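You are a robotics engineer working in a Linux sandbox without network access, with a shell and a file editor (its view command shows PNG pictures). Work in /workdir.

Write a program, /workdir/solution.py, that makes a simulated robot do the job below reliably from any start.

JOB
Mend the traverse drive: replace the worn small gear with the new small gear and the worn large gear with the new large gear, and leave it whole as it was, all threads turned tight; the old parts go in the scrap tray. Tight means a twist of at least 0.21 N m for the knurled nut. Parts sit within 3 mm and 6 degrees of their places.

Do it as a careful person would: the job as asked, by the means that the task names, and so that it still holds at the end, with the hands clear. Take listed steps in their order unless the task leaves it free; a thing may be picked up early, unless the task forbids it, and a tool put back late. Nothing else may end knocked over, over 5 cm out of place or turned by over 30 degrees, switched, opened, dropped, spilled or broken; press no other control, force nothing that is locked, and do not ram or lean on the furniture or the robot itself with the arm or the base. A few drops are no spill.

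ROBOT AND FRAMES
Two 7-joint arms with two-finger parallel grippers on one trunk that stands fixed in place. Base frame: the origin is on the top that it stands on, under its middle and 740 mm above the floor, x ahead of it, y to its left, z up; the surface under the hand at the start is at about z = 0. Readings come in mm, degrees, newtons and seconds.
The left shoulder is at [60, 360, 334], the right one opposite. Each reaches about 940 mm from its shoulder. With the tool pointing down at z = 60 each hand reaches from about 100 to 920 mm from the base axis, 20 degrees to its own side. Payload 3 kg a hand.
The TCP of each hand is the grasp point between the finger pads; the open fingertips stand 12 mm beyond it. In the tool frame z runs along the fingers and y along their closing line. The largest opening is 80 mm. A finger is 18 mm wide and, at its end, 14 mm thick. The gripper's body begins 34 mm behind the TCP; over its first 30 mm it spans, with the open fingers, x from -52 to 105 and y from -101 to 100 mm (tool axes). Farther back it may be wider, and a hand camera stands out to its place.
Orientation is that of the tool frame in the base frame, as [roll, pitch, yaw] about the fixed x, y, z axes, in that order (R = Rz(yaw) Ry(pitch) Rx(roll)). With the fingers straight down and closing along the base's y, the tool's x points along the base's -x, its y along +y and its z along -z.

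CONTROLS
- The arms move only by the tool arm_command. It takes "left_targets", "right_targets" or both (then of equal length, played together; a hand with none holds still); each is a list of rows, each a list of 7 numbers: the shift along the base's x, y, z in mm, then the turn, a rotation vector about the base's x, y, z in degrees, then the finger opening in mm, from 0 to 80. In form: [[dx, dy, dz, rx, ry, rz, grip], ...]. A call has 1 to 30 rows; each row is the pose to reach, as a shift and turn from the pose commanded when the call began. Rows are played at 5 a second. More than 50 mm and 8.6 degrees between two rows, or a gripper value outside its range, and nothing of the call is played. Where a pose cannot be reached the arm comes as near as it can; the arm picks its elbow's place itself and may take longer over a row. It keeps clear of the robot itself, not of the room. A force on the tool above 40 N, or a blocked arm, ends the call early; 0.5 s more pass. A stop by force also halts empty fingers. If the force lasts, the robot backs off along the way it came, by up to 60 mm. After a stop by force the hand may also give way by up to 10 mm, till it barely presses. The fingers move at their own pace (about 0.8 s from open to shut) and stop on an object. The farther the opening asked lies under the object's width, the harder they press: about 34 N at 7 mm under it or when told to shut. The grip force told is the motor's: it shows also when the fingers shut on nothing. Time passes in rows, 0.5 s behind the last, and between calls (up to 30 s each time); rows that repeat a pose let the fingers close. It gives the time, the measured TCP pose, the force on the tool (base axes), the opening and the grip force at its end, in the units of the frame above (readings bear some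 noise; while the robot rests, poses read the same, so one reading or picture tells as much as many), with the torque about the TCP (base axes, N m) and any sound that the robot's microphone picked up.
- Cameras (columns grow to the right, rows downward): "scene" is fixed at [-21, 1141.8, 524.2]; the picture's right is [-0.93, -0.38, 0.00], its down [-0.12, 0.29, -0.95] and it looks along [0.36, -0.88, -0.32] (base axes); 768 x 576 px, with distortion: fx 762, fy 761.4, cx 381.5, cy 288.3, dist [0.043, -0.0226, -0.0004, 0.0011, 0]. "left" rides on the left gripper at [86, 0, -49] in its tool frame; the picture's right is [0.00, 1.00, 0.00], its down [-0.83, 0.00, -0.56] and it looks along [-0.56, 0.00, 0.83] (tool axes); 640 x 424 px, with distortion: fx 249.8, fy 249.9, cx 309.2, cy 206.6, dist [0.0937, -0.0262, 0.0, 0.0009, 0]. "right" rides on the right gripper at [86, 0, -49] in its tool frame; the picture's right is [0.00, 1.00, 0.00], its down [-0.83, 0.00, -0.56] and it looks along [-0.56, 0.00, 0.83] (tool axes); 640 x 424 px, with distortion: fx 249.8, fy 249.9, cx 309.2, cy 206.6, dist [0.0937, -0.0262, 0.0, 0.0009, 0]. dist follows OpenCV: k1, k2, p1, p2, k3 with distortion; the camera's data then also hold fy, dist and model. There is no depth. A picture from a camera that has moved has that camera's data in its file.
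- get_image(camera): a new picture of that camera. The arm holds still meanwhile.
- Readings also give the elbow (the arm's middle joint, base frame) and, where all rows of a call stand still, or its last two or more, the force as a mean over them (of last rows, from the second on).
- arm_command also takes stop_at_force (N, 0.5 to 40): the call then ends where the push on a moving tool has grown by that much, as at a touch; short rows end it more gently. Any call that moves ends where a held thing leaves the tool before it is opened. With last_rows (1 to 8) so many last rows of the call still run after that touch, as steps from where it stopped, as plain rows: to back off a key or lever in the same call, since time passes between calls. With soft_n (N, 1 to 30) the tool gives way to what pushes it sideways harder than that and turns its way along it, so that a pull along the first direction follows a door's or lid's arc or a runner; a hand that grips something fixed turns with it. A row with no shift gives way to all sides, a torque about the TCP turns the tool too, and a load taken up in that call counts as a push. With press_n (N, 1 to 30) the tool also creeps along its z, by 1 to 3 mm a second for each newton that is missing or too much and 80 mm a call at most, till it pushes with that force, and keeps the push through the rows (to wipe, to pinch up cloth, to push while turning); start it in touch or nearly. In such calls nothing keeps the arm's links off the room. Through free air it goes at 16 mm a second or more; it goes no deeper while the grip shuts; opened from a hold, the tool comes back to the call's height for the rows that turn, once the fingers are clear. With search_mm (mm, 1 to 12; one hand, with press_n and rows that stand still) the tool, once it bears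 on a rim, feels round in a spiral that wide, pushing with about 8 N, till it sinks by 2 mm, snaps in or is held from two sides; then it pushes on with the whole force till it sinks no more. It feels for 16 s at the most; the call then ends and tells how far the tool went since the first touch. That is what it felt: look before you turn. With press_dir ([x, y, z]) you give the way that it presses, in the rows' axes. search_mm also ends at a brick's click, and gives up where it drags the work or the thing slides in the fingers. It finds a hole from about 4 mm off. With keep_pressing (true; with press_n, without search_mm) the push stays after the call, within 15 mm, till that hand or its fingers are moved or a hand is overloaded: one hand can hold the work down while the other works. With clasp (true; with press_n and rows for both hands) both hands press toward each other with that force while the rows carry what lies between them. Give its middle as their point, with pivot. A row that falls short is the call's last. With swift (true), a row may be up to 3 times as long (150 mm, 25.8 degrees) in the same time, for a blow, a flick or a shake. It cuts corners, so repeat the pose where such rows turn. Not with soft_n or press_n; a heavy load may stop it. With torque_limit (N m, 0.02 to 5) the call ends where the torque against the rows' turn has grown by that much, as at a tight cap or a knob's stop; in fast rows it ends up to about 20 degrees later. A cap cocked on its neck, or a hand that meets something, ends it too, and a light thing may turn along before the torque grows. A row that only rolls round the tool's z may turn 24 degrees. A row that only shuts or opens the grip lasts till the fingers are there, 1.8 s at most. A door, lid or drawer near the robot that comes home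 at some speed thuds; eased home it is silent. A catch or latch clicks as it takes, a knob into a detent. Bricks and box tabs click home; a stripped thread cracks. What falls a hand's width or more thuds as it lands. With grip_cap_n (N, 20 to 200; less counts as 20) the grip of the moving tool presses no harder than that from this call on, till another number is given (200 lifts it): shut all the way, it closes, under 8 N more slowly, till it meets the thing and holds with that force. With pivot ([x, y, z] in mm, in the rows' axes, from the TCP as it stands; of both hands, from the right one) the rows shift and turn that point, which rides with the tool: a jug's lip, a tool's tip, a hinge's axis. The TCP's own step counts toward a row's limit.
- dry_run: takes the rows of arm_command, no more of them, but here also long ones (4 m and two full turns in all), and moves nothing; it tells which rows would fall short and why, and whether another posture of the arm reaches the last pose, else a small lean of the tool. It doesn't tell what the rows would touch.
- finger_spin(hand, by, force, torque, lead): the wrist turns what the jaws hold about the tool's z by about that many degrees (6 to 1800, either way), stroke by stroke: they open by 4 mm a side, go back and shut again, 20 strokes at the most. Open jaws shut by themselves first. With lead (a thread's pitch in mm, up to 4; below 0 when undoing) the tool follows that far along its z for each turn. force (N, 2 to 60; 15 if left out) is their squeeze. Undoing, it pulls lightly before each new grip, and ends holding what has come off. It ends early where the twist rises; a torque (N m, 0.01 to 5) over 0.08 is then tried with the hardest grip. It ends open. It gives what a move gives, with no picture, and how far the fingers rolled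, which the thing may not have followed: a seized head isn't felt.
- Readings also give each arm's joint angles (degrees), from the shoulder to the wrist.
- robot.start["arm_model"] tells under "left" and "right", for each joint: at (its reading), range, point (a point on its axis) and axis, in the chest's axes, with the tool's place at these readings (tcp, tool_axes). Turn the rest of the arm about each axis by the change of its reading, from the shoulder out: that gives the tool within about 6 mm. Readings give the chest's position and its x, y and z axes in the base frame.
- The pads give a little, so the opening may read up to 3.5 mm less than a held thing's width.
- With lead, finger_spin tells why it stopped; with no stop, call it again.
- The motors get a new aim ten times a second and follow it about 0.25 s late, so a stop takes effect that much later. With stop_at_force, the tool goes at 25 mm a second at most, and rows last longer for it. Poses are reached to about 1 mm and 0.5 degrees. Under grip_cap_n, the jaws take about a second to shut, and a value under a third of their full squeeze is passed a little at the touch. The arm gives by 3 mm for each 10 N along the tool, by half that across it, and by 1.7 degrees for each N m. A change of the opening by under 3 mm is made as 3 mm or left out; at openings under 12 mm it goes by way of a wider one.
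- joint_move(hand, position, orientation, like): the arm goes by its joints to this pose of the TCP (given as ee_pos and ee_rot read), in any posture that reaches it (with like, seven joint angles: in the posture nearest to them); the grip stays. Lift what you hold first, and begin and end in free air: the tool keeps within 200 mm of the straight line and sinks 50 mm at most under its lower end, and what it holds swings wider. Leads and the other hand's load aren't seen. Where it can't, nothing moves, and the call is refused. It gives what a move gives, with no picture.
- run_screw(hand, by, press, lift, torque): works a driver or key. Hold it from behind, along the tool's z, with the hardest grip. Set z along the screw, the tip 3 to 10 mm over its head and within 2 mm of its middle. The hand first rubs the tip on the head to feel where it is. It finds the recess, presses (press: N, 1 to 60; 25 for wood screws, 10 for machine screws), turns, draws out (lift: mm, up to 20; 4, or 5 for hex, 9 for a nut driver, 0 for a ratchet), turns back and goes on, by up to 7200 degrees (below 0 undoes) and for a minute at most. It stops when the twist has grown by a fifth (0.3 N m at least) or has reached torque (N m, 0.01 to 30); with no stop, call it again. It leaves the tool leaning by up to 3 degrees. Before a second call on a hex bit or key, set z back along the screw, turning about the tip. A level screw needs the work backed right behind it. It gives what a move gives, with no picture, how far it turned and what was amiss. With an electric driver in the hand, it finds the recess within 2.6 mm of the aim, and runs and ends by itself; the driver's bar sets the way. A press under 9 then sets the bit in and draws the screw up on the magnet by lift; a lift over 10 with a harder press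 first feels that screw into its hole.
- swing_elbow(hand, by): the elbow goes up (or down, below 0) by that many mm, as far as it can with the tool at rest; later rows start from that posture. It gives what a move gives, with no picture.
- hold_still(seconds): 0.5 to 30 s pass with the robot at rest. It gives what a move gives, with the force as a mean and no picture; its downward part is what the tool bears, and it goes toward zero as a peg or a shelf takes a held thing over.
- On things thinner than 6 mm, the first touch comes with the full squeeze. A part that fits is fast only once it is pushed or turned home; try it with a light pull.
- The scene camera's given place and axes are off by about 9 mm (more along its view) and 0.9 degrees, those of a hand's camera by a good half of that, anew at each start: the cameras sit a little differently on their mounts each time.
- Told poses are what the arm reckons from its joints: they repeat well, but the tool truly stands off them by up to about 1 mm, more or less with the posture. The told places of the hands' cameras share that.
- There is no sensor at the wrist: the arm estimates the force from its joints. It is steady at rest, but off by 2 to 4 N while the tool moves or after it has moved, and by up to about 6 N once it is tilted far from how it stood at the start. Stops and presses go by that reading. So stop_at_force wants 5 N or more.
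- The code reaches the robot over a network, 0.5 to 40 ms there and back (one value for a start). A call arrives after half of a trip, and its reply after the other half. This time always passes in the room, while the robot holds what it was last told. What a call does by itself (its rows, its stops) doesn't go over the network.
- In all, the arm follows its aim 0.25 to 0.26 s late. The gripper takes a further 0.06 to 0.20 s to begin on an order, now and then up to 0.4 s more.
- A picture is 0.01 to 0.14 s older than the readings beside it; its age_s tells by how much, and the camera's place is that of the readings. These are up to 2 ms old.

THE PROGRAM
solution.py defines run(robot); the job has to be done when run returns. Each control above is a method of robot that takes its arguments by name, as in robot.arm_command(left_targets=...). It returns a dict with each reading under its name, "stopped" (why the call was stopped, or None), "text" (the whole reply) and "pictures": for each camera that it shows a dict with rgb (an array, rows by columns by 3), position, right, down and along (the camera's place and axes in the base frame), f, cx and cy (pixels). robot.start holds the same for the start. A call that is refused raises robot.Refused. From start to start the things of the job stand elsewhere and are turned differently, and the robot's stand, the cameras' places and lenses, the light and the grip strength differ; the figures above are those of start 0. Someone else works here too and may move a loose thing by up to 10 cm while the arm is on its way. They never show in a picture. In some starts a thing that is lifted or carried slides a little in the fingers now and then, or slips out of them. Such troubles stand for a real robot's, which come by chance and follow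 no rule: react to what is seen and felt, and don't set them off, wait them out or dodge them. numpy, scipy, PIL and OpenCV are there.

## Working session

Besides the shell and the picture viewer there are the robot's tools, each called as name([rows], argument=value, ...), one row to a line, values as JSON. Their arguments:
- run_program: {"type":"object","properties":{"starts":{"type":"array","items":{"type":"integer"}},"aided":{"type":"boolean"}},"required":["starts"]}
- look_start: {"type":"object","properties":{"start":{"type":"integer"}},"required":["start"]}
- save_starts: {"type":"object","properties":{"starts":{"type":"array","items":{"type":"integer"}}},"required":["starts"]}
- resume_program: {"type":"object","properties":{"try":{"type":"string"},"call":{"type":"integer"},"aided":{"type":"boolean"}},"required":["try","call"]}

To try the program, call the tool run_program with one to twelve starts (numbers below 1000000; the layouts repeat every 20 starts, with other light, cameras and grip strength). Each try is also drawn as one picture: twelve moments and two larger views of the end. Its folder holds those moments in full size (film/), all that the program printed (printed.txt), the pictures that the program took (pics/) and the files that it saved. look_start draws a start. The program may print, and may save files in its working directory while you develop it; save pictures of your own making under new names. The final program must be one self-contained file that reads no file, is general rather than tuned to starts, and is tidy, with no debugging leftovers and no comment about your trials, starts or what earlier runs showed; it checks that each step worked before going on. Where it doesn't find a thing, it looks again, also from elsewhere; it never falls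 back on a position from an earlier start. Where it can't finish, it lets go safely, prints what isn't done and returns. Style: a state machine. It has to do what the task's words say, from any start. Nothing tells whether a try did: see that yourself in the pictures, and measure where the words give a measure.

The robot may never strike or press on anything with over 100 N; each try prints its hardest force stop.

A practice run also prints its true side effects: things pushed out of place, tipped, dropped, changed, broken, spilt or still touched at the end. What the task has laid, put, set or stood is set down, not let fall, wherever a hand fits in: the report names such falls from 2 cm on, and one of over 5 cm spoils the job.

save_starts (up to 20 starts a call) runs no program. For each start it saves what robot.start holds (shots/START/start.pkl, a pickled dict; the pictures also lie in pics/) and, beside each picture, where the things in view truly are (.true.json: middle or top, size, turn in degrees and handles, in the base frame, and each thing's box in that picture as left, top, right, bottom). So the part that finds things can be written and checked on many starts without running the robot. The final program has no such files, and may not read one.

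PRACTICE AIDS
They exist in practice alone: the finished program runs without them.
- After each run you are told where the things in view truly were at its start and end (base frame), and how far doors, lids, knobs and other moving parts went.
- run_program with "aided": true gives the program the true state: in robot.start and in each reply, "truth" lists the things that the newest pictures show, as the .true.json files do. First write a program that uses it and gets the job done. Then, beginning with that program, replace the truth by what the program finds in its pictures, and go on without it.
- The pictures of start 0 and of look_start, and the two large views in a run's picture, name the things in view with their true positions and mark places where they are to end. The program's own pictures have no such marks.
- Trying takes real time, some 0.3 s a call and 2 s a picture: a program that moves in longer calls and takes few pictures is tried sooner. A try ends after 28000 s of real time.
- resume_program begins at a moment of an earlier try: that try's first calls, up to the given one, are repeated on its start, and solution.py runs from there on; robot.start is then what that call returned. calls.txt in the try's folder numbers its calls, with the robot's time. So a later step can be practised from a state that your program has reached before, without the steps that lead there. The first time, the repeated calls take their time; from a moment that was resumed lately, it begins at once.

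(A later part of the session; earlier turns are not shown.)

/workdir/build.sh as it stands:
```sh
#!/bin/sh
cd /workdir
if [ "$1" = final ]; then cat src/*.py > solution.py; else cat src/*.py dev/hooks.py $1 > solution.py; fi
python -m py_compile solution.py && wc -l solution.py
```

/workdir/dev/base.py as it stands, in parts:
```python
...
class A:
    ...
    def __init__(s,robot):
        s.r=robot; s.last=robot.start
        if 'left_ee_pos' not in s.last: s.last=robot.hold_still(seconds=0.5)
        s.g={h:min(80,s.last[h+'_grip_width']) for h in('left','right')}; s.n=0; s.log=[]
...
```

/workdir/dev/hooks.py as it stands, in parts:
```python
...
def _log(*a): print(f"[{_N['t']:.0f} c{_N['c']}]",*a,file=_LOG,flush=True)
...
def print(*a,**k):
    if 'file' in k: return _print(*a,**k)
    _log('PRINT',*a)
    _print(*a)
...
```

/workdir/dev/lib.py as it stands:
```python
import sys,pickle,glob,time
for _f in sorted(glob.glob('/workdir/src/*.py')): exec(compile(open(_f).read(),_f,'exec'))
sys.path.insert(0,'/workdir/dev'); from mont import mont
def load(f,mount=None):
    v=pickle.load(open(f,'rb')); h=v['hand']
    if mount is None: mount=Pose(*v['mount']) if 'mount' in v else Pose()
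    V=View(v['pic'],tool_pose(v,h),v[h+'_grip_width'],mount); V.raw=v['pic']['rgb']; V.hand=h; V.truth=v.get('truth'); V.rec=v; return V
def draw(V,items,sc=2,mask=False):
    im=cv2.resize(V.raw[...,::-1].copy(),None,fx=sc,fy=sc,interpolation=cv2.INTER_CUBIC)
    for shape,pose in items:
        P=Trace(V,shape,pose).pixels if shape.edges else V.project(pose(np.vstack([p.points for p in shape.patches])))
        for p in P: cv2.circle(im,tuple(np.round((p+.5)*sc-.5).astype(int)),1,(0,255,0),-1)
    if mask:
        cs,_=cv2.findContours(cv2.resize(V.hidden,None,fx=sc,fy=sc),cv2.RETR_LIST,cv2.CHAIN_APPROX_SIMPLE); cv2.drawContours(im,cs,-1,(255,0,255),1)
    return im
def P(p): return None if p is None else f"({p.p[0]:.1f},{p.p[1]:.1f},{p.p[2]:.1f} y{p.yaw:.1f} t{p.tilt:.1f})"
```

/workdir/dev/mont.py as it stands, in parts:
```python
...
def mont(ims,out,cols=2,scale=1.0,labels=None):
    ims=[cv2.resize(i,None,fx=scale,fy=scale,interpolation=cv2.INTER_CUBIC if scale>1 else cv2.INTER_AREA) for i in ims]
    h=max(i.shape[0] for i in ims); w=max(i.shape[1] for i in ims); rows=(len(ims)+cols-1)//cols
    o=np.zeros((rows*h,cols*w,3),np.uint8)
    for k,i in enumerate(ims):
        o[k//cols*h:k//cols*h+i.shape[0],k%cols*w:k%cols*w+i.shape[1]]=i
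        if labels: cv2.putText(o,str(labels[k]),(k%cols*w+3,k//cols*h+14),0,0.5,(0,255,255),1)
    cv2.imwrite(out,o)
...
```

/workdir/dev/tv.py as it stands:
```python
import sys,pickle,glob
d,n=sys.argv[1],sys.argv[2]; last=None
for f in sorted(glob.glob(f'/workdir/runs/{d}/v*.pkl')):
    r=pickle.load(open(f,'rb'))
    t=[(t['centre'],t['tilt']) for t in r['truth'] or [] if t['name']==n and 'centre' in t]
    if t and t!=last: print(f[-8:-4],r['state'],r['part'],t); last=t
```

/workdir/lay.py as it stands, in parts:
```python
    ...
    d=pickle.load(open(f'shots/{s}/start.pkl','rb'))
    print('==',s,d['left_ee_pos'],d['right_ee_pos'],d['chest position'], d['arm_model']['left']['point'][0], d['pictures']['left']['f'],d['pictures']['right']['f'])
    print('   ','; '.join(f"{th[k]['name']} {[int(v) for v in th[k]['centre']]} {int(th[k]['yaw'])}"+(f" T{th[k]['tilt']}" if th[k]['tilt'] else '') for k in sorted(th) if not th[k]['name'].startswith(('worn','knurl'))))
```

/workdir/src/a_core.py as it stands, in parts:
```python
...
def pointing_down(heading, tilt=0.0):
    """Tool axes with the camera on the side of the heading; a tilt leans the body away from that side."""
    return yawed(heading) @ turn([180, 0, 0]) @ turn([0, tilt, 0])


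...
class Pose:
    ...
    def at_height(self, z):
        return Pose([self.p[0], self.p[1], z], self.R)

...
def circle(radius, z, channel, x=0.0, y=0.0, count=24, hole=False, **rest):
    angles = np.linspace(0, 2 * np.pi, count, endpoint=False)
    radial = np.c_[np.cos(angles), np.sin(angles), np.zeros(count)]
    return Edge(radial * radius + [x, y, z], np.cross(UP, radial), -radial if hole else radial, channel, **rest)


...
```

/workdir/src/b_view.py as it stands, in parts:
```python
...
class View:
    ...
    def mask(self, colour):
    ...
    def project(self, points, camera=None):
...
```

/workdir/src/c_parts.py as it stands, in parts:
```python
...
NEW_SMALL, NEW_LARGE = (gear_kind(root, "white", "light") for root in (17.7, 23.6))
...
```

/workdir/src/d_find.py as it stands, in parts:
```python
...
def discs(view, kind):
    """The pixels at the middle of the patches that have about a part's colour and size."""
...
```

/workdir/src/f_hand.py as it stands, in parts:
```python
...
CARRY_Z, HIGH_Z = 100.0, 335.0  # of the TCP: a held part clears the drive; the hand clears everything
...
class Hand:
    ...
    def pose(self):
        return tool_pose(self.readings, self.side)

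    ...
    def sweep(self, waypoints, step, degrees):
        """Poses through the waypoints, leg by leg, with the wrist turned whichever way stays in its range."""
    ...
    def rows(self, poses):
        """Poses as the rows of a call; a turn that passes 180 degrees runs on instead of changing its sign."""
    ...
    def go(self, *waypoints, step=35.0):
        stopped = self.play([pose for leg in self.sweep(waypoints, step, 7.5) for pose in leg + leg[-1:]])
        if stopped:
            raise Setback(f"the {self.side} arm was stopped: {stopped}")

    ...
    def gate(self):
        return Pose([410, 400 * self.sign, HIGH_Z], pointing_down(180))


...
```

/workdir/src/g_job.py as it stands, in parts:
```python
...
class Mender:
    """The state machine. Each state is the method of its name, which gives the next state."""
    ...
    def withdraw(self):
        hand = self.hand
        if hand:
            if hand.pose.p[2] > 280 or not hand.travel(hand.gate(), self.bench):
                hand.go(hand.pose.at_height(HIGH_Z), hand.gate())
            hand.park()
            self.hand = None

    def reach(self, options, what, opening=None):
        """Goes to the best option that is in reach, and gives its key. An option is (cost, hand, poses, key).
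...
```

View /workdir/runs/016_start48/film.png

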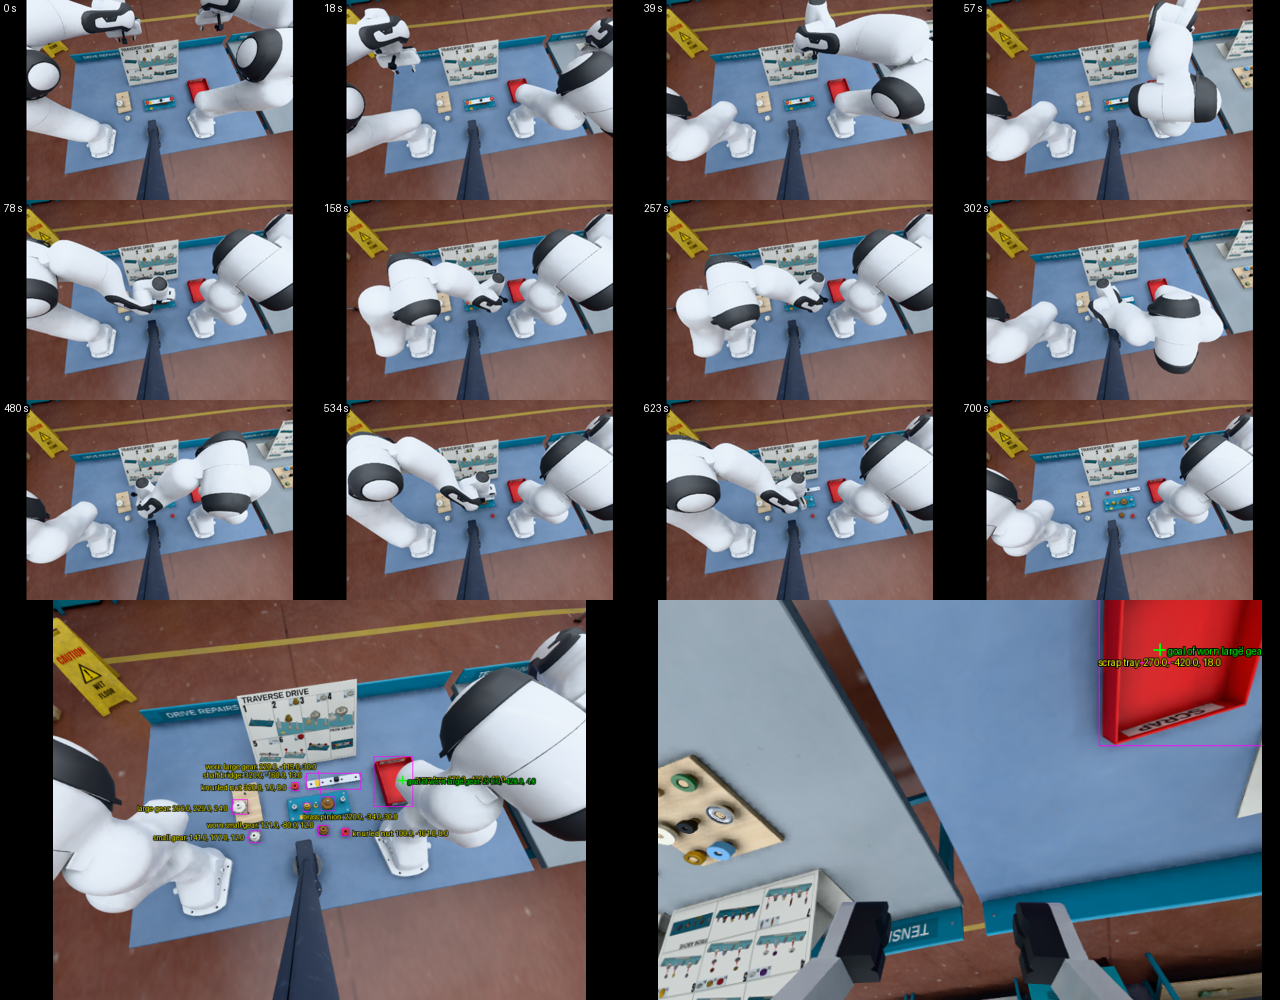

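```bash
cd /workdir; cat > dev/x_reach.py <<'E'

def run(robot):
    import os,re
    k=int(robot.start['time_s']*0+SLICES[round(robot.start['left_ee_pos'][0],1),round(robot.start['right_ee_pos'][1],1)])
    m=Mender(robot); L,R=m.hands
    for hand in m.hands: hand.go(hand.pose.at_height(max(hand.pose.p[2], HIGH_Z)))
    for m.hand in sorted(m.hands, key=lambda hand: -hand.sign * hand.pose.p[1]): m.withdraw()
    L.go(L.gate()); L.opening=36; res={}
    def probe(tag,tilts):
        for x in range(100,461,40):
            for y in range(-480,481,40):
                for tilt in tilts:
                    ax=pointing_down(30*k,tilt); poses=sum(L.sweep([Pose([x,y,150],ax),Pose([x,y,25],ax)],150,45),[])
                    t=robot.dry_run(**L.rows(poses[:30]))['text']
                    res[tag,x,y,30*k,tilt]='' if 'fall short' not in t else t
    probe(0,(0,15,30))
    R.go(Pose([190,-900,HIGH_Z],pointing_down(150))); _log('R',R.joints,R.readings['right_elbow'])
    probe(1,(0,))
    _pk.dump(res,open('reach.pkl','wb'))
E
python - <<'E'
import pickle
S={}
for s in range(12):
    d=pickle.load(open(f'/workdir/shots/{s}/start.pkl','rb')); S[round(d['left_ee_pos'][0],1),round(d['right_ee_pos'][1],1)]=s
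print(S)
s=open('/workdir/dev/x_reach.py').read()
s=s.replace("k=int(robot.start['time_s']*0+SLICES[round(robot.start['left_ee_pos'][0],1),round(robot.start['right_ee_pos'][1],1)])","k=SLICES[min(SLICES,key=lambda q:abs(q[0]-robot.start['left_ee_pos'][0])+abs(q[1]-robot.start['right_ee_pos'][1]))]")
open('/workdir/dev/x_reach.py','w').write(f"\nSLICES={S}\n"+s)
E
./build.sh dev/x_reach.py
```

```text
{(460.4, -67.1): 0, (531.5, -127.0): 1, (498.2, -272.2): 2, (489.7, -264.3): 3, (541.9, -172.3): 4, (510.2, -182.3): 5, (543.8, -293.4): 6, (528.0, -54.0): 7, (634.2, -317.5): 8, (483.0, -158.7): 9, (556.8, -249.7): 10, (514.3, -234.0): 11}
1647 solution.py
```

run_program(starts=[0,1,2,3,4,5,6,7,8,9,10,11], aided=true)

```text
start 0: the program ran to its end; ended at 52 s after 1011 calls; force stops 0; side effects: none; picture: runs/017_start0/film.png
truly, at the start (base frame, mm): brass pinion middle [270.0, 116.0, 30.0], turned -90.0 degrees; small gear middle [376.0, 230.0, 12.0], turned 133.0 degrees; large gear middle [364.0, 324.0, 24.0], turned 175.0 degrees; shaft bridge middle [270.0, 70.0, 57.0], turned -90.0 degrees; knurled nut middle [270.0, 164.0, 59.0], turned -90.0 degrees; knurled nut middle [270.0, -24.0, 59.0], turned -90.0 degrees; worn small gear middle [270.0, 82.0, 30.0], turned -90.0 degrees; worn large gear middle [270.0, 35.0, 30.0], turned -90.0 degrees; leaflet middle [619.0, -70.0, 133.0], turned -105.0 degrees; spares board middle [280.0, 330.0, 12.0], turned -103.0 degrees
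truly, at the end (base frame, mm): brass pinion middle [270.0, 116.0, 30.0], turned -90.0 degrees; small gear middle [376.0, 230.0, 12.0], turned 133.0 degrees; large gear middle [364.0, 324.0, 24.0], turned 175.0 degrees; shaft bridge middle [270.0, 70.0, 57.0], turned -90.0 degrees; knurled nut middle [270.0, 164.0, 59.0], turned -90.0 degrees; knurled nut middle [270.0, -24.0, 59.0], turned -90.0 degrees; worn small gear middle [270.0, 82.0, 30.0], turned -90.0 degrees; worn large gear middle [270.0, 35.0, 30.0], turned -90.0 degrees; dished disc middle [320.0, -997.0, 25.0], turned -90.0 degrees; spares board middle [280.0, 330.0, 12.0], turned -103.0 degrees; peg board middle [320.0, -1065.0, 17.0], turned -90.0 degrees; dished disc middle [252.0, -1133.0, 25.0], turned -90.0 degrees; wax carrier middle [320.0, -1133.0, 25.0], turned -90.0 degrees

start 1: the program ran to its end; ended at 31 s after 1011 calls; force stops 0; side effects: none; picture: runs/017_start1/film.png
truly, at the start (base frame, mm): brass pinion middle [220.0, 116.0, 30.0], turned -90.0 degrees; small gear middle [342.0, 283.0, 12.0], turned -32.0 degrees; large gear middle [126.0, 193.0, 12.0], turned 8.0 degrees; shaft bridge middle [220.0, 70.0, 57.0], turned -90.0 degrees; knurled nut middle [220.0, 164.0, 59.0], turned -90.0 degrees; knurled nut middle [220.0, -24.0, 59.0], turned -90.0 degrees; worn small gear middle [220.0, 82.0, 30.0], turned -90.0 degrees; worn large gear middle [220.0, 35.0, 30.0], turned -90.0 degrees; leaflet middle [547.0, 34.0, 133.0], turned -99.0 degrees; spares board middle [349.0, 370.0, 12.0], turned -68.0 degrees; scrap tray middle [270.0, -270.0, 18.0], turned -90.0 degrees
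truly, at the end (base frame, mm): brass pinion middle [220.0, 116.0, 30.0], turned -90.0 degrees; small gear middle [342.0, 283.0, 12.0], turned -32.0 degrees; large gear middle [126.0, 193.0, 12.0], turned 8.0 degrees; shaft bridge middle [220.0, 70.0, 57.0], turned -90.0 degrees; knurled nut middle [220.0, 164.0, 59.0], turned -90.0 degrees; knurled nut middle [220.0, -24.0, 59.0], turned -90.0 degrees; worn small gear middle [220.0, 82.0, 30.0], turned -90.0 degrees; worn large gear middle [220.0, 35.0, 30.0], turned -90.0 degrees; dished disc middle [270.0, -997.0, 25.0], turned -90.0 degrees; spares board middle [349.0, 370.0, 12.0], turned -68.0 degrees; peg board middle [270.0, -1065.0, 17.0], turned -90.0 degrees; dished disc middle [202.0, -1133.0, 25.0], turned -90.0 degrees; wax carrier middle [270.0, -1133.0, 25.0], turned -90.0 degrees

start 2: the program ran to its end; ended at 23 s after 1009 calls; force stops 0; side effects: none; picture: runs/017_start2/film.png
truly, at the start (base frame, mm): brass pinion middle [270.0, 16.0, 30.0], turned -90.0 degrees; small gear middle [357.0, -59.0, 12.0], turned -141.0 degrees; large gear middle [284.0, 199.0, 18.0], turned -172.0 degrees; shaft bridge middle [270.0, -30.0, 57.0], turned -90.0 degrees; knurled nut middle [270.0, 64.0, 59.0], turned -90.0 degrees; knurled nut middle [270.0, -124.0, 59.0], turned -90.0 degrees; worn small gear middle [270.0, -18.0, 30.0], turned -90.0 degrees; worn large gear middle [270.0, -65.0, 30.0], turned -90.0 degrees; scrap tray top [320.0, -370.0, 4.0], turned -90.0 degrees; leaflet middle [552.0, -92.0, 133.0], turned -93.0 degrees; spares board middle [274.0, 285.0, 12.0], turned -115.0 degrees; scrap tray middle [320.0, -370.0, 18.0], turned -90.0 degrees
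truly, at the end (base frame, mm): brass pinion middle [270.0, 16.0, 30.0], turned -90.0 degrees; small gear middle [357.0, -59.0, 12.0], turned -141.0 degrees; large gear middle [284.0, 199.0, 18.0], turned -172.0 degrees; shaft bridge middle [270.0, -30.0, 57.0], turned -90.0 degrees; knurled nut middle [270.0, 64.0, 59.0], turned -90.0 degrees; knurled nut middle [270.0, -124.0, 59.0], turned -90.0 degrees; worn small gear middle [270.0, -18.0, 30.0], turned -90.0 degrees; worn large gear middle [270.0, -65.0, 30.0], turned -90.0 degrees; scrap tray top [320.0, -370.0, 4.0], turned -90.0 degrees; spares board middle [274.0, 285.0, 12.0], turned -115.0 degrees; dished disc middle [320.0, -1097.0, 25.0], turned -90.0 degrees; peg board middle [320.0, -1165.0, 17.0], turned -90.0 degrees

start 3: the program ran to its end; ended at 59 s after 1011 calls; force stops 0; side effects: none; picture: runs/017_start3/film.png
truly, at the start (base frame, mm): small gear middle [125.0, 217.0, 12.0], turned -49.0 degrees; large gear middle [255.0, 260.0, 12.0], turned 73.0 degrees; shaft bridge middle [220.0, 20.0, 57.0], turned -90.0 degrees; knurled nut middle [220.0, 114.0, 59.0], turned -90.0 degrees; knurled nut middle [220.0, -74.0, 59.0], turned -90.0 degrees; worn small gear middle [220.0, 32.0, 30.0], turned -90.0 degrees; worn large gear middle [220.0, -15.0, 30.0], turned -90.0 degrees; scrap tray top [270.0, -320.0, 4.0], turned -90.0 degrees; spares board middle [384.0, 284.0, 12.0], turned -53.0 degrees; leaflet middle [489.0, -79.0, 133.0], turned -87.0 degrees
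truly, at the end (base frame, mm): small gear middle [125.0, 217.0, 12.0], turned -49.0 degrees; large gear middle [255.0, 260.0, 12.0], turned 73.0 degrees; shaft bridge middle [220.0, 20.0, 57.0], turned -90.0 degrees; knurled nut middle [220.0, 114.0, 59.0], turned -90.0 degrees; knurled nut middle [220.0, -74.0, 59.0], turned -90.0 degrees; worn small gear middle [220.0, 32.0, 30.0], turned -90.0 degrees; worn large gear middle [220.0, -15.0, 30.0], turned -90.0 degrees; scrap tray top [270.0, -320.0, 4.0], turned -90.0 degrees; spares board middle [384.0, 284.0, 12.0], turned -53.0 degrees; dished disc middle [270.0, -1047.0, 25.0], turned -90.0 degrees; peg board middle [270.0, -1115.0, 17.0], turned -90.0 degrees; dished disc middle [202.0, -1183.0, 25.0], turned -90.0 degrees; wax carrier middle [270.0, -1183.0, 25.0], turned -90.0 degrees

start 4: the program ran to its end; ended at 40 s after 1010 calls; force stops 0; side effects: none; picture: runs/017_start4/film.png
truly, at the start (base frame, mm): brass pinion middle [320.0, 66.0, 30.0], turned -90.0 degrees; small gear middle [249.0, 124.0, 12.0], turned -116.0 degrees; large gear middle [364.0, 432.0, 12.0], turned -37.0 degrees; shaft bridge middle [320.0, 20.0, 57.0], turned -90.0 degrees; knurled nut middle [320.0, 114.0, 59.0], turned -90.0 degrees; knurled nut middle [320.0, -74.0, 59.0], turned -90.0 degrees; worn small gear middle [320.0, 32.0, 30.0], turned -90.0 degrees; worn large gear middle [320.0, -15.0, 30.0], turned -90.0 degrees; scrap tray top [370.0, -320.0, 4.0], turned -90.0 degrees; leaflet middle [690.0, -2.0, 133.0], turned -94.0 degrees; spares board middle [280.0, 355.0, 12.0], turned -92.0 degrees; scrap tray middle [370.0, -320.0, 18.0], turned -90.0 degrees
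truly, at the end (base frame, mm): brass pinion middle [320.0, 66.0, 30.0], turned -90.0 degrees; small gear middle [249.0, 124.0, 12.0], turned -116.0 degrees; large gear middle [364.0, 432.0, 12.0], turned -37.0 degrees; shaft bridge middle [320.0, 20.0, 57.0], turned -90.0 degrees; knurled nut middle [320.0, 114.0, 59.0], turned -90.0 degrees; knurled nut middle [320.0, -74.0, 59.0], turned -90.0 degrees; worn small gear middle [320.0, 32.0, 30.0], turned -90.0 degrees; worn large gear middle [320.0, -15.0, 30.0], turned -90.0 degrees; scrap tray top [370.0, -320.0, 4.0], turned -90.0 degrees; spares board middle [280.0, 355.0, 12.0], turned -92.0 degrees; dished disc middle [370.0, -1047.0, 25.0], turned -90.0 degrees; peg board middle [370.0, -1115.0, 17.0], turned -90.0 degrees; dished disc middle [302.0, -1183.0, 25.0], turned -90.0 degrees

start 5: the program ran to its end; ended at 25 s after 1010 calls; force stops 0; side effects: none; picture: runs/017_start5/film.png
truly, at the start (base frame, mm): brass pinion middle [220.0, 66.0, 30.0], turned -90.0 degrees; small gear middle [261.0, 174.0, 12.0], turned -137.0 degrees; shaft bridge middle [220.0, 20.0, 57.0], turned -90.0 degrees; knurled nut middle [220.0, 114.0, 59.0], turned -90.0 degrees; knurled nut middle [220.0, -74.0, 59.0], turned -90.0 degrees; worn small gear middle [220.0, 32.0, 30.0], turned -90.0 degrees; worn large gear middle [220.0, -15.0, 30.0], turned -90.0 degrees; leaflet middle [504.0, 36.0, 133.0], turned -82.0 degrees; scrap tray middle [270.0, -320.0, 18.0], turned -90.0 degrees
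truly, at the end (base frame, mm): brass pinion middle [220.0, 66.0, 30.0], turned -90.0 degrees; small gear middle [261.0, 174.0, 12.0], turned -137.0 degrees; shaft bridge middle [220.0, 20.0, 57.0], turned -90.0 degrees; knurled nut middle [220.0, 114.0, 59.0], turned -90.0 degrees; knurled nut middle [220.0, -74.0, 59.0], turned -90.0 degrees; worn small gear middle [220.0, 32.0, 30.0], turned -90.0 degrees; worn large gear middle [220.0, -15.0, 30.0], turned -90.0 degrees; dished disc middle [270.0, -1047.0, 25.0], turned -90.0 degrees; peg board middle [270.0, -1115.0, 17.0], turned -90.0 degrees; dished disc middle [202.0, -1183.0, 25.0], turned -90.0 degrees; wax carrier middle [270.0, -1183.0, 25.0], turned -90.0 degrees

start 6: the program ran to its end; ended at 44 s after 1009 calls; force stops 0; side effects: none; picture: runs/017_start6/film.png
truly, at the start (base frame, mm): brass pinion middle [320.0, 16.0, 30.0], turned -90.0 degrees; small gear middle [234.0, 256.0, 12.0], turned -49.0 degrees; large gear middle [462.0, 76.0, 12.0], turned 170.0 degrees; shaft bridge middle [320.0, -30.0, 57.0], turned -90.0 degrees; knurled nut middle [320.0, 64.0, 59.0], turned -90.0 degrees; knurled nut middle [320.0, -124.0, 59.0], turned -90.0 degrees; worn small gear middle [320.0, -18.0, 30.0], turned -90.0 degrees; worn large gear middle [320.0, -65.0, 30.0], turned -90.0 degrees; leaflet middle [637.0, -76.0, 133.0], turned -93.0 degrees; spares board middle [370.0, 250.0, 12.0], turned -90.0 degrees; scrap tray middle [370.0, -370.0, 18.0], turned -90.0 degrees
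truly, at the end (base frame, mm): brass pinion middle [320.0, 16.0, 30.0], turned -90.0 degrees; small gear middle [234.0, 256.0, 12.0], turned -49.0 degrees; large gear middle [462.0, 76.0, 12.0], turned 170.0 degrees; shaft bridge middle [320.0, -30.0, 57.0], turned -90.0 degrees; knurled nut middle [320.0, 64.0, 59.0], turned -90.0 degrees; knurled nut middle [320.0, -124.0, 59.0], turned -90.0 degrees; worn small gear middle [320.0, -18.0, 30.0], turned -90.0 degrees; worn large gear middle [320.0, -65.0, 30.0], turned -90.0 degrees; spares board middle [370.0, 250.0, 12.0], turned -90.0 degrees; dished disc middle [370.0, -1097.0, 25.0], turned -90.0 degrees

start 7: the program ran to its end; ended at 49 s after 1009 calls; force stops 0; side effects: none; picture: runs/017_start7/film.png
truly, at the start (base frame, mm): brass pinion middle [320.0, 116.0, 30.0], turned -90.0 degrees; small gear middle [238.0, 268.0, 21.0], turned 166.0 degrees; large gear middle [369.0, 294.0, 23.0], turned 1.0 degrees; shaft bridge middle [320.0, 70.0, 57.0], turned -90.0 degrees; knurled nut middle [320.0, 164.0, 59.0], turned -90.0 degrees; knurled nut middle [320.0, -24.0, 59.0], turned -90.0 degrees; worn small gear middle [320.0, 82.0, 30.0], turned -90.0 degrees; worn large gear middle [320.0, 36.0, 30.0], turned -90.0 degrees; scrap tray top [370.0, -270.0, 4.0], turned -90.0 degrees; leaflet middle [603.0, 4.0, 133.0], turned -83.0 degrees; scrap tray middle [370.0, -270.0, 18.0], turned -90.0 degrees
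truly, at the end (base frame, mm): brass pinion middle [320.0, 116.0, 30.0], turned -90.0 degrees; small gear middle [238.0, 268.0, 21.0], turned 166.0 degrees; large gear middle [369.0, 294.0, 23.0], turned 1.0 degrees; shaft bridge middle [320.0, 70.0, 57.0], turned -90.0 degrees; knurled nut middle [320.0, 164.0, 59.0], turned -90.0 degrees; knurled nut middle [320.0, -24.0, 59.0], turned -90.0 degrees; worn small gear middle [320.0, 82.0, 30.0], turned -90.0 degrees; worn large gear middle [320.0, 36.0, 30.0], turned -90.0 degrees; scrap tray top [370.0, -270.0, 4.0], turned -90.0 degrees; spares board middle [274.0, 315.0, 12.0], turned -124.0 degrees; dished disc middle [370.0, -997.0, 25.0], turned -90.0 degrees; dished disc middle [302.0, -1133.0, 25.0], turned -90.0 degrees; peg board middle [370.0, -1065.0, 17.0], turned -90.0 degrees; wax carrier middle [370.0, -1133.0, 25.0], turned -90.0 degrees

start 8: the program ran to its end; ended at 43 s after 1010 calls; force stops 0; side effects: none; picture: runs/017_start8/film.png
truly, at the start (base frame, mm): small gear middle [141.0, 177.0, 12.0], turned -33.0 degrees; large gear middle [266.0, 225.0, 24.0], turned 100.0 degrees; shaft bridge middle [220.0, -80.0, 57.0], turned -90.0 degrees; knurled nut middle [220.0, 14.0, 59.0], turned -90.0 degrees; knurled nut middle [220.0, -174.0, 59.0], turned -90.0 degrees; worn small gear middle [220.0, -68.0, 30.0], turned -90.0 degrees; worn large gear middle [220.0, -115.0, 30.0], turned -90.0 degrees; scrap tray top [270.0, -420.0, 4.0], turned -90.0 degrees; scrap tray middle [270.0, -420.0, 18.0], turned -90.0 degrees; leaflet middle [515.0, -67.0, 133.0], turned -89.0 degrees
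truly, at the end (base frame, mm): small gear middle [141.0, 177.0, 12.0], turned -33.0 degrees; large gear middle [266.0, 225.0, 24.0], turned 100.0 degrees; shaft bridge middle [220.0, -80.0, 57.0], turned -90.0 degrees; knurled nut middle [220.0, 14.0, 59.0], turned -90.0 degrees; knurled nut middle [220.0, -174.0, 59.0], turned -90.0 degrees; worn small gear middle [220.0, -68.0, 30.0], turned -90.0 degrees; worn large gear middle [220.0, -115.0, 30.0], turned -90.0 degrees; scrap tray top [270.0, -420.0, 4.0], turned -90.0 degrees; dished disc middle [270.0, -1147.0, 25.0], turned -90.0 degrees; spares board middle [277.0, 198.0, 12.0], turned -85.0 degrees

start 9: the program ran to its end; ended at 40 s after 1009 calls; force stops 0; side effects: none; picture: runs/017_start9/film.png
truly, at the start (base frame, mm): brass pinion middle [320.0, 116.0, 30.0], turned -90.0 degrees; large gear middle [405.0, 191.0, 12.0], turned 147.0 degrees; shaft bridge middle [320.0, 70.0, 57.0], turned -90.0 degrees; knurled nut middle [320.0, 164.0, 59.0], turned -90.0 degrees; knurled nut middle [320.0, -24.0, 59.0], turned -90.0 degrees; worn small gear middle [320.0, 82.0, 30.0], turned -90.0 degrees; worn large gear middle [320.0, 35.0, 30.0], turned -90.0 degrees; scrap tray top [370.0, -270.0, 4.0], turned -90.0 degrees; leaflet middle [615.0, 83.0, 133.0], turned -78.0 degrees; spares board middle [261.0, 322.0, 12.0], turned -84.0 degrees; scrap tray middle [370.0, -270.0, 18.0], turned -90.0 degrees
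truly, at the end (base frame, mm): large gear middle [405.0, 191.0, 12.0], turned 147.0 degrees; shaft bridge middle [320.0, 70.0, 57.0], turned -90.0 degrees; knurled nut middle [320.0, 164.0, 59.0], turned -90.0 degrees; knurled nut middle [320.0, -24.0, 59.0], turned -90.0 degrees; scrap tray top [370.0, -270.0, 4.0], turned -90.0 degrees; dished disc middle [370.0, -997.0, 25.0], turned -90.0 degrees; dished disc middle [302.0, -1133.0, 25.0], turned -90.0 degrees; peg board middle [370.0, -1065.0, 17.0], turned -90.0 degrees; wax carrier middle [370.0, -1133.0, 25.0], turned -90.0 degrees

start 10: the program ran to its end; ended at 21 s after 1010 calls; force stops 0; side effects: none; picture: runs/017_start10/film.png
truly, at the start (base frame, mm): brass pinion middle [220.0, 66.0, 30.0], turned -90.0 degrees; small gear middle [350.0, 158.0, 12.0], turned -54.0 degrees; large gear middle [123.0, 46.0, 12.0], turned 45.0 degrees; shaft bridge middle [220.0, 20.0, 57.0], turned -90.0 degrees; knurled nut middle [220.0, 114.0, 59.0], turned -90.0 degrees; knurled nut middle [220.0, -74.0, 59.0], turned -90.0 degrees; worn small gear middle [220.0, 32.0, 30.0], turned -90.0 degrees; worn large gear middle [220.0, -15.0, 30.0], turned -90.0 degrees; scrap tray top [270.0, -320.0, 4.0], turned -90.0 degrees; leaflet middle [584.0, -24.0, 133.0], turned -86.0 degrees; scrap tray middle [270.0, -320.0, 18.0], turned -90.0 degrees; spares board middle [270.0, 300.0, 12.0], turned -90.0 degrees
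truly, at the end (base frame, mm): brass pinion middle [220.0, 66.0, 30.0], turned -90.0 degrees; small gear middle [350.0, 158.0, 12.0], turned -54.0 degrees; large gear middle [123.0, 46.0, 12.0], turned 45.0 degrees; shaft bridge middle [220.0, 20.0, 57.0], turned -90.0 degrees; knurled nut middle [220.0, 114.0, 59.0], turned -90.0 degrees; knurled nut middle [220.0, -74.0, 59.0], turned -90.0 degrees; worn small gear middle [220.0, 32.0, 30.0], turned -90.0 degrees; worn large gear middle [220.0, -15.0, 30.0], turned -90.0 degrees; scrap tray top [270.0, -320.0, 4.0], turned -90.0 degrees; dished disc middle [270.0, -1047.0, 25.0], turned -90.0 degrees; spares board middle [270.0, 300.0, 12.0], turned -90.0 degrees; peg board middle [270.0, -1115.0, 17.0], turned -90.0 degrees; dished disc middle [202.0, -1183.0, 25.0], turned -90.0 degrees; wax carrier middle [270.0, -1183.0, 25.0], turned -90.0 degrees

start 11: the program ran to its end; ended at 54 s after 1010 calls; force stops 0; side effects: none; picture: runs/017_start11/film.png
truly, at the start (base frame, mm): small gear middle [220.0, 345.0, 24.0], turned -114.0 degrees; large gear middle [421.0, 210.0, 12.0], turned 81.0 degrees; shaft bridge middle [270.0, 20.0, 57.0], turned -90.0 degrees; knurled nut middle [270.0, 114.0, 59.0], turned -90.0 degrees; knurled nut middle [270.0, -74.0, 59.0], turned -90.0 degrees; worn small gear middle [270.0, 32.0, 30.0], turned -90.0 degrees; worn large gear middle [270.0, -14.0, 30.0], turned -90.0 degrees; scrap tray top [320.0, -320.0, 4.0], turned -90.0 degrees; leaflet middle [597.0, -126.0, 133.0], turned -73.0 degrees; scrap tray middle [320.0, -320.0, 18.0], turned -90.0 degrees; spares board middle [234.0, 334.0, 12.0], turned -73.0 degrees
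truly, at the end (base frame, mm): small gear middle [220.0, 345.0, 24.0], turned -114.0 degrees; large gear middle [421.0, 210.0, 12.0], turned 81.0 degrees; shaft bridge middle [270.0, 20.0, 57.0], turned -90.0 degrees; knurled nut middle [270.0, 114.0, 59.0], turned -90.0 degrees; knurled nut middle [270.0, -74.0, 59.0], turned -90.0 degrees; worn small gear middle [270.0, 32.0, 30.0], turned -90.0 degrees; worn large gear middle [270.0, -14.0, 30.0], turned -90.0 degrees; scrap tray top [320.0, -320.0, 4.0], turned -90.0 degrees; dished disc middle [320.0, -1047.0, 25.0], turned -90.0 degrees; spares board middle [234.0, 334.0, 12.0], turned -73.0 degrees; peg board middle [320.0, -1115.0, 17.0], turned -90.0 degrees; dished disc middle [252.0, -1183.0, 25.0], turned -90.0 degrees; wax carrier middle [320.0, -1183.0, 25.0], turned -90.0 degrees
```

```bash
cd /workdir; ./build.sh; cat > dev/reachmap.py <<'E'
import pickle,glob,collections,re
R={}
for f in glob.glob('/workdir/runs/017_*/reach.pkl'): R.update(pickle.load(open(f,'rb')))
print('rows y, columns x=100..460: number of headings (of 12) in reach for the left arm')
print('      tilt0        tilt0,far rest  tilt15       tilt30')
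for y in range(480,-481,-40):
    print(f'{y:5d}','   '.join(''.join('.123456789AB#'[sum(R[tag,x,y,h,t]=='' for h in range(0,360,30))] for x in range(100,461,40)) for tag,t in((0,0),(1,0),(0,15),(0,30))))
for x,y in((300,-400),(340,-400),(260,-400),(260,-320),(220,-240),(180,-160),(140,-80),(140,40),(180,120),(220,160),(260,280),(300,360),(340,400),(220,360)):
    print((x,y),*[f"t{t}:"+''.join('#' if R[0,x,y,h,t]=='' else re.search(r'row \d+: (the arm would meet the |)(.)',R[0,x,y,h,t])[2] for h in range(0,360,30)) for t in(0,15,30)])
E
python dev/reachmap.py; grep " R " runs/017_start0/log.txt
```

```text
1626 solution.py
rows y, columns x=100..460: number of headings (of 12) in reach for the left arm
      tilt0        tilt0,far rest  tilt15       tilt30
  480 .....A####   .....A####   ...157A###   ..44679###
  440 ......A###   ......A###   ....359###   ...3568B##
  400 ......9###   ......9###   .....58AB#   ...3468AB#
  360 ......A###   ......A###   .....47A##   ...1467A##
  320 ......A###   ......A###   .....58B##   ...2568A##
  280 ......A###   ......A###   ....369BB#   ...3568B##
  240 .....9####   .....9####   ...156A###   ..45579###
  200 ....1A####   ....2A####   ...469AB##   .35678A###
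  160 ...2A#####   ...2A#####   .3568AB###   355789B###
  120 ..AA######   ..A9######   1479ABB###   66789A####
   80 ..A#######   .1A#######   47AA#B####   4899B#####
   40 1A########   1A########   5ABB######   3AAAB#####
    0 3B########   3B########   4B########   38B#######
  -40 4B########   4B########   7#########   4#########
  -80 8#########   8#########   8#########   6AB#######
 -120 A#########   A#########   B#########   7A9AB#####
 -160 8#########   8#########   689B######   6899AB####
 -200 ..7#######   ..7#######   2259######   45688A####
 -240 ...8BB####   ...8BB####   ..259#####   ..4588B#B9
 -280 ....AB####   ....BB####   ....5A###B   ...4788997
 -320 .....AB###   .....AB###   ....37BB97   ...2556677
 -360 ......B#..   ......B#..   .....56755   ....255655
 -400 ..........   ..........   .....2442.   ....144443
 -440 ..........   ..........   ..........   ....13331.
 -480 ..........   ..........   ..........   ..........
(300, -400) t0:oooooooooooo t15:oooottt#o#oo t30:oootttt####o
(340, -400) t0:ttttttttottt t15:ooottttt#### t30:ooottttt####
(260, -400) t0:oooooooooooo t15:oooooooooooo t30:oooottt#oroo
(260, -320) t0:oooooooooooo t15:oooooo##o#ro t30:oooot#####ro
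(220, -240) t0:####r##ro#r# t15:ooooo#####ro t30:ooooo#####ro
(180, -160) t0:############ t15:#ooo######## t30:#ooo########
(140, -80) t0:############ t15:############ t30:##oo########
(140, 40) t0:######r#r### t15:#########jj# t30:#########jj#
(180, 120) t0:#########jj# t15:j#######jjjj t30:r#######jrjr
(220, 160) t0:j#jjjjjjjjj# t15:jj######jjjj t30:r#######jrrr
(260, 280) t0:rrrrrrrrrrrr t15:rrrj###rrrrr t30:rrr#####rjrr
(300, 360) t0:rrrrrrrrrrrr t15:rrrrr####rrr t30:rrrr######jr
(340, 400) t0:rj#########r t15:rrr########j t30:rrr########r
(220, 360) t0:rrrrrrrrrrrr t15:rjrrrrrrrrrr t30:rrrrrrr#jjjr
[44 c10] R [-40.6, 1.6, -36.2, 116.5, 1.3, 62.3, -47.7] [86.0, -446.0, 648.1]
```

```bash
cd /workdir/runs; show(){ L=016_start$1/log.txt; n=$(grep -n -E "$2" $L | head -1 | cut -d: -f1); echo "== $1"; sed -n "1,$((n+$4))p" $L | grep -v "dry short" | tail -$(($3+$4)) | sed -E 's/ head pan.*//; s/arm_co //' | cut -c1-${5:-230}; }; show 46 "fell short" 4 0 330; show 49 "fell short" 4 0 330; show 56 "force on the tool|above 40|over 40| F \[[^]]*[2-9][0-9]\.[0-9][],]" 4 2 330; show 51 "not in sight" 9 0; show 55 "not in sight" 9 0; show 52 "no longer" 5 0
```

```text
== 46
[609 c246]    r 2  (235.4,255.7,70.1 h255.0 t0.8) F [-0.1, 0.3, 0.9] w 35.1 q [41, 44, 35, 104, -37, 42, 22]
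[610 c247]    r 2  (235.4,255.7,70.2 h255.0 t0.8) F [-0.2, 0.4, 0.9] w 35.1 q [41, 44, 35, 104, -37, 42, 22]
[613 c248]    r 12 {'stop_at_force': 8} (235.2,255.7,54.3 h255.0 t0.7) F [1.0, 0.8, 1.1] w 35.1 q [13, 88, 79, 100, -90, 79, 39] right hand out of reach, approached as far as the arm can: row 5 (row 5: the arm would meet the robot's body; short by 4.0 mm and 0.0 degrees)
[613 c248] PRINT Held up: the right arm fell short.
== 49
[722 c550]    l 2  (190.1,387.5,71.6 h239.9 t51.5) F [-1.3, -1.5, 2.8] w 35.1 q [-123, -33, 104, 167, 53, 77, -20]
[723 c551]    l 2  (190.1,387.5,71.6 h239.9 t51.5) F [-1.4, -1.5, 2.7] w 35.1 q [-123, -33, 104, 167, 53, 77, -20]
[726 c552]    l 12 {'stop_at_force': 8} (189.9,388.5,52.9 h239.8 t52.0) F [-2.8, -0.7, 2.8] w 35.1 q [-164, -14, 136, 168, 37, 58, -8] left hand out of reach, approached as far as the arm can: row 6 (row 6: the arm would meet the robot's body; short by 4.0 mm and 0.0 degrees)
[726 c552] PRINT Held up: the left arm fell short.
== 56
[275 c85]    l 2  (420.3,19.8,49.9 h-0.2 t0.2) F [0.2, -0.1, -0.6] w 28.2 q [40, 23, 2, 136, -3, 19, -134]
[276 c86]    l 2  (420.1,19.8,49.8 h-0.2 t0.4) F [0.5, -0.5, -1.3] w 28.2 q [40, 23, 2, 137, -3, 19, -134]
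[277 c87]    l 2  (420.2,19.9,49.8 h-0.2 t0.5) F [0.6, 0.8, -1.6] w 28.2 q [40, 23, 2, 137, -3, 18, -134]
[280 c88]    l 10 {'stop_at_force': 6} (420.6,20.1,14.5 h0.1 t0.4) F [0.1, 0.7, -1.0] w 28.2 q [40, 29, 2, 135, -4, 14, -133] stopped in row 10 (left hand): the force on the tool changed by as much as was asked; the commanded pose now lies on the row's line, as far along as the tool got
[281 c89]    l 2 {'stop_at_force': 6} (420.7,20.0,14.5 h0.1 t0.4) F [-0.4, 0.9, -0.8] w 28.2 q [40, 29, 2, 135, -4, 14, -133] stopped in row 2 (left hand): the force on the tool changed by as much as was asked; the commanded pose now lies on the row's line, as far along as the tool got
[282 c90]    l 1  (420.7,20.0,14.5 h0.1 t0.4) F [-0.3, 0.9, -1.1] w 45.2 q [40, 29, 2, 135, -4, 14, -133]
== 51
[628 c216]   view 38
[628 c216]   sight v38 [('(430.0,215.5,8.6 h-2.6 t30.0)', 0.72), ('(160.0,102.0,15.1 h-0.3 t10.9)', 0.32), ('(153.7,121.9,10.5 h1.1 t15.9)', 0.29)]
[631 c218]    l 9  (456.0,163.7,314.2 h29.9 t10.0) F [-1.0, 2.0, -0.2] w 60.5 q [14, -20, 13, 143, -5, 50, -119]
[631 c219]   view 39
[631 c219]   sight v39 [('(422.7,198.9,14.0 h2.1 t28.7)', 0.58), ('(70.1,-265.4,7.8 h1.8 t21.2)', 0.56), ('(151.2,123.0,8.9 h-4.1 t27.0)', 0.37)]
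[634 c221]    l 10  (405.2,132.4,177.0 h90.0 t10.3) F [0.0, 2.0, 0.8] w 60.5 q [8, -5, 27, 148, -9, 42, -47]
[634 c222]   view 40
[634 c222]   sight v40 [('(430.2,215.4,10.1 h-2.5 t28.9)', 0.62), ('(159.1,43.9,10.6 h-3.7 t39.1)', 0.35), ('(161.3,104.2,16.0 h0.0 t5.3)', 0.31)]
[634 c222] PRINT Held up: the new small gear is not in sight.
== 55
[601 c210]   view 37
[601 c210]   part (358.9,-288.1,4.0 h0.1 t0.0)
[601 c210] STATE FIND new small gear
[601 c210]   sight v1 [('(185.9,117.6,8.2 h-0.0 t19.6)', 0.59), ('(264.6,44.6,14.7 h-1.7 t26.0)', 0.46), ('(263.7,-26.5,14.5 h0.3 t16.5)', 0.32)]
[601 c210]   sight v2 [('(183.6,129.6,9.4 h-1.9 t27.1)', 0.71), ('(266.8,64.4,30.4 h-0.2 t8.6)', 0.52), ('(269.7,36.6,49.0 h0.7 t12.3)', 0.48)]
[601 c210]   sight v3 []
[601 c210]   sight v4 [('(188.2,95.5,24.9 h-0.0 t1.5)', 0.58), ('(264.1,-5.8,14.2 h0.6 t10.7)', 0.5), ('(263.4,38.9,10.5 h-2.5 t25.9)', 0.43)]
[601 c210]   sight v5 []
[601 c210] PRINT Held up: the new small gear is not in sight.
== 52
[733 c325]    r 30  (139.4,67.6,100.2 h-0.5 t0.5) F [-0.3, 0.8, 0.6] w 36.0 q [6, 25, 65, 146, -47, 31, -67]
[734 c326]    r 3  (140.5,68.0,67.4 h-0.5 t0.9) F [-1.3, 0.8, 1.6] w 36.0 q [14, 29, 55, 144, -54, 28, -62]
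[734 c327]   view 51
[734 c327]   fit v51 7 (139.5,79.4,0.3 h-0.4 t0.0) -> (139.6,86.0,0.2 h-0.5 t0.0) d [0.15, 6.54, -0.11] r [0.0, 0.0, -0.1] s 0.24
[734 c327] PRINT Held up: the bridge is no longer where it was.
```

```bash
cd /workdir/runs; grep -n "stopped" 016_start56/log.txt | grep -v "changed by as much\|come off\|twist at" | cut -c1-420; grep -E " F \[" 016_start56/log.txt | python -c "
import sys,re
for l in sys.stdin:
    f=eval(re.search(r' F (\[[^]]*\])',l)[1])
    if sum(x*x for x in f)>144: print(l[:200])"; grep -i "force" 016_start56/calls.txt | grep -v stop_at | head -3 | cut -c1-200; cd ..; python dev/tv.py 016_start52 'shaft bridge' | tail -6; grep -E "sight v(49|50|52)" runs/016_start52/log.txt | cut -c1-200; grep -E "bench" runs/016_start51/log.txt | cut -c1-230; cat > dev/t11.py <<'E'
exec(open('/workdir/dev/lib.py').read())
ims=[];lab=[]
for s in(51,55):
  m=Pose(*pickle.load(open(f'/workdir/runs/016_start{s}/v014.pkl','rb'))['mount'])
  for f in sorted(glob.glob(f'/workdir/runs/016_start{s}/v00[1-5].pkl')):
    V=load(f)
    t=[t for t in V.truth if t['name']=='small gear' and 'centre' in t]
    if not t: continue
    c=(V.project(np.array(t[0]['centre']))+.5)*3
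    if not(0<c[0]<1920 and 0<c[1]<1270): continue
    im=cv2.resize(V.raw[...,::-1],None,fx=3,fy=3)
    for q in discs(V,NEW_SMALL): cv2.circle(im,(int(q[0]*3),int(q[1]*3)),4,(255,0,255),-1)
    ims.append(cv2.getRectSubPix(im,(400,400),tuple(map(float,c)))); lab.append(f'{s} {f[-7:-4]}')
    k=cv2.resize((V.mask('white')*255).astype(np.uint8),None,fx=3,fy=3); ims.append(cv2.getRectSubPix(cv2.merge([k]*3),(400,400),tuple(map(float,c)))); lab.append('')
mont(ims,'/workdir/pics/m.png',4,1,lab)
E
python dev/t11.py
```

```text
310:[662 c258]    arm_co l 12 {'stop_at_force': 8} (320.5,34.8,43.0 h74.9 t1.4) F [0.7, 0.7, 0.6] w 18.0 q [17, 20, 26, 149, -36, 13, -27] stops so far: 1, the hardest at 40 N stopped in row 12 (left hand): the force on the tool passed its limit at 40 N (the readings are from after the stop); the commanded pose is now the measured one
v029 PUT_ASIDE None [([140.0, 80.0, 13.0], 0)]
v051 PICK_UP None [([139.0, 135.0, 13.0], 0)]
v052 FIND None [([139.0, 165.0, 13.0], 0)]
v056 PICK_UP bridge [([139.0, 165.0, 43.0], 0)]
v057 SEAT bridge [([269.0, 70.0, 89.0], 0)]
v058 CHECK_SEAT None [([270.0, 71.0, 57.0], 0)]
[723 c321]   sight v50 [('(139.5,79.4,0.3 h-0.4 t0.7)', 1.0), ('(139.5,79.4,0.3 h-0.4 t0.6)', 1.0), ('(262.5,173.8,5.3 h-149.6 t5.3)', 0.22)]
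[745 c334]   sight v52 [('(305.5,68.4,-1.1 h15.9 t4.9)', 0.21), ('(240.1,71.6,1.0 h-1.6 t2.0)', 0.14)]
[36 c22]   bench (270.4,15.7,0.0 h-1.1 t0.0) (320.8,-326.0,0.0 h-0.3 t0.0) (235.0,326.1,0.0 h15.6 t0.0) (504.0,-153.4,0.0 h17.0 t0.0) None None [([0.0, 0.0, 0.0], None), ([0.0, 0.0, 0.0], None)]
[53 c36]   bench (269.8,20.4,0.0 h-0.1 t0.0) (320.8,-326.0,0.0 h-0.3 t0.0) (235.0,326.1,0.0 h15.6 t0.0) (504.0,-153.4,0.0 h17.0 t0.0) None None [([0.0, 0.0, 0.0], None), ([-1.3, -0.2, 0.3], '(269.8,20.4,0.0 h-0.1 t0.0)')]
[81 c57]   bench (270.3,20.3,0.0 h0.1 t0.0) (320.1,-319.3,0.0 h-0.0 t0.0) (233.8,333.4,0.0 h17.8 t0.0) (504.5,-151.8,0.0 h17.0 t0.0) None (418.3,206.5,10.6 h0.0 t0.1) [([3.6, 0.4, 0.3], '(270.3,20.3,0.0 h0.1 t0.0)'), ([-1.3, -0.2,
[659 c238]   bench (270.3,20.3,0.0 h0.1 t0.0) (320.2,-319.8,0.0 h-0.2 t0.0) (234.3,331.3,0.0 h16.7 t0.0) (507.3,-150.0,0.0 h17.0 t0.0) None (418.3,206.5,10.6 h0.0 t0.1) [([3.6, 0.4, 0.3], '(270.3,20.3,0.0 h0.1 t0.0)'), ([-1.3, -0.
```

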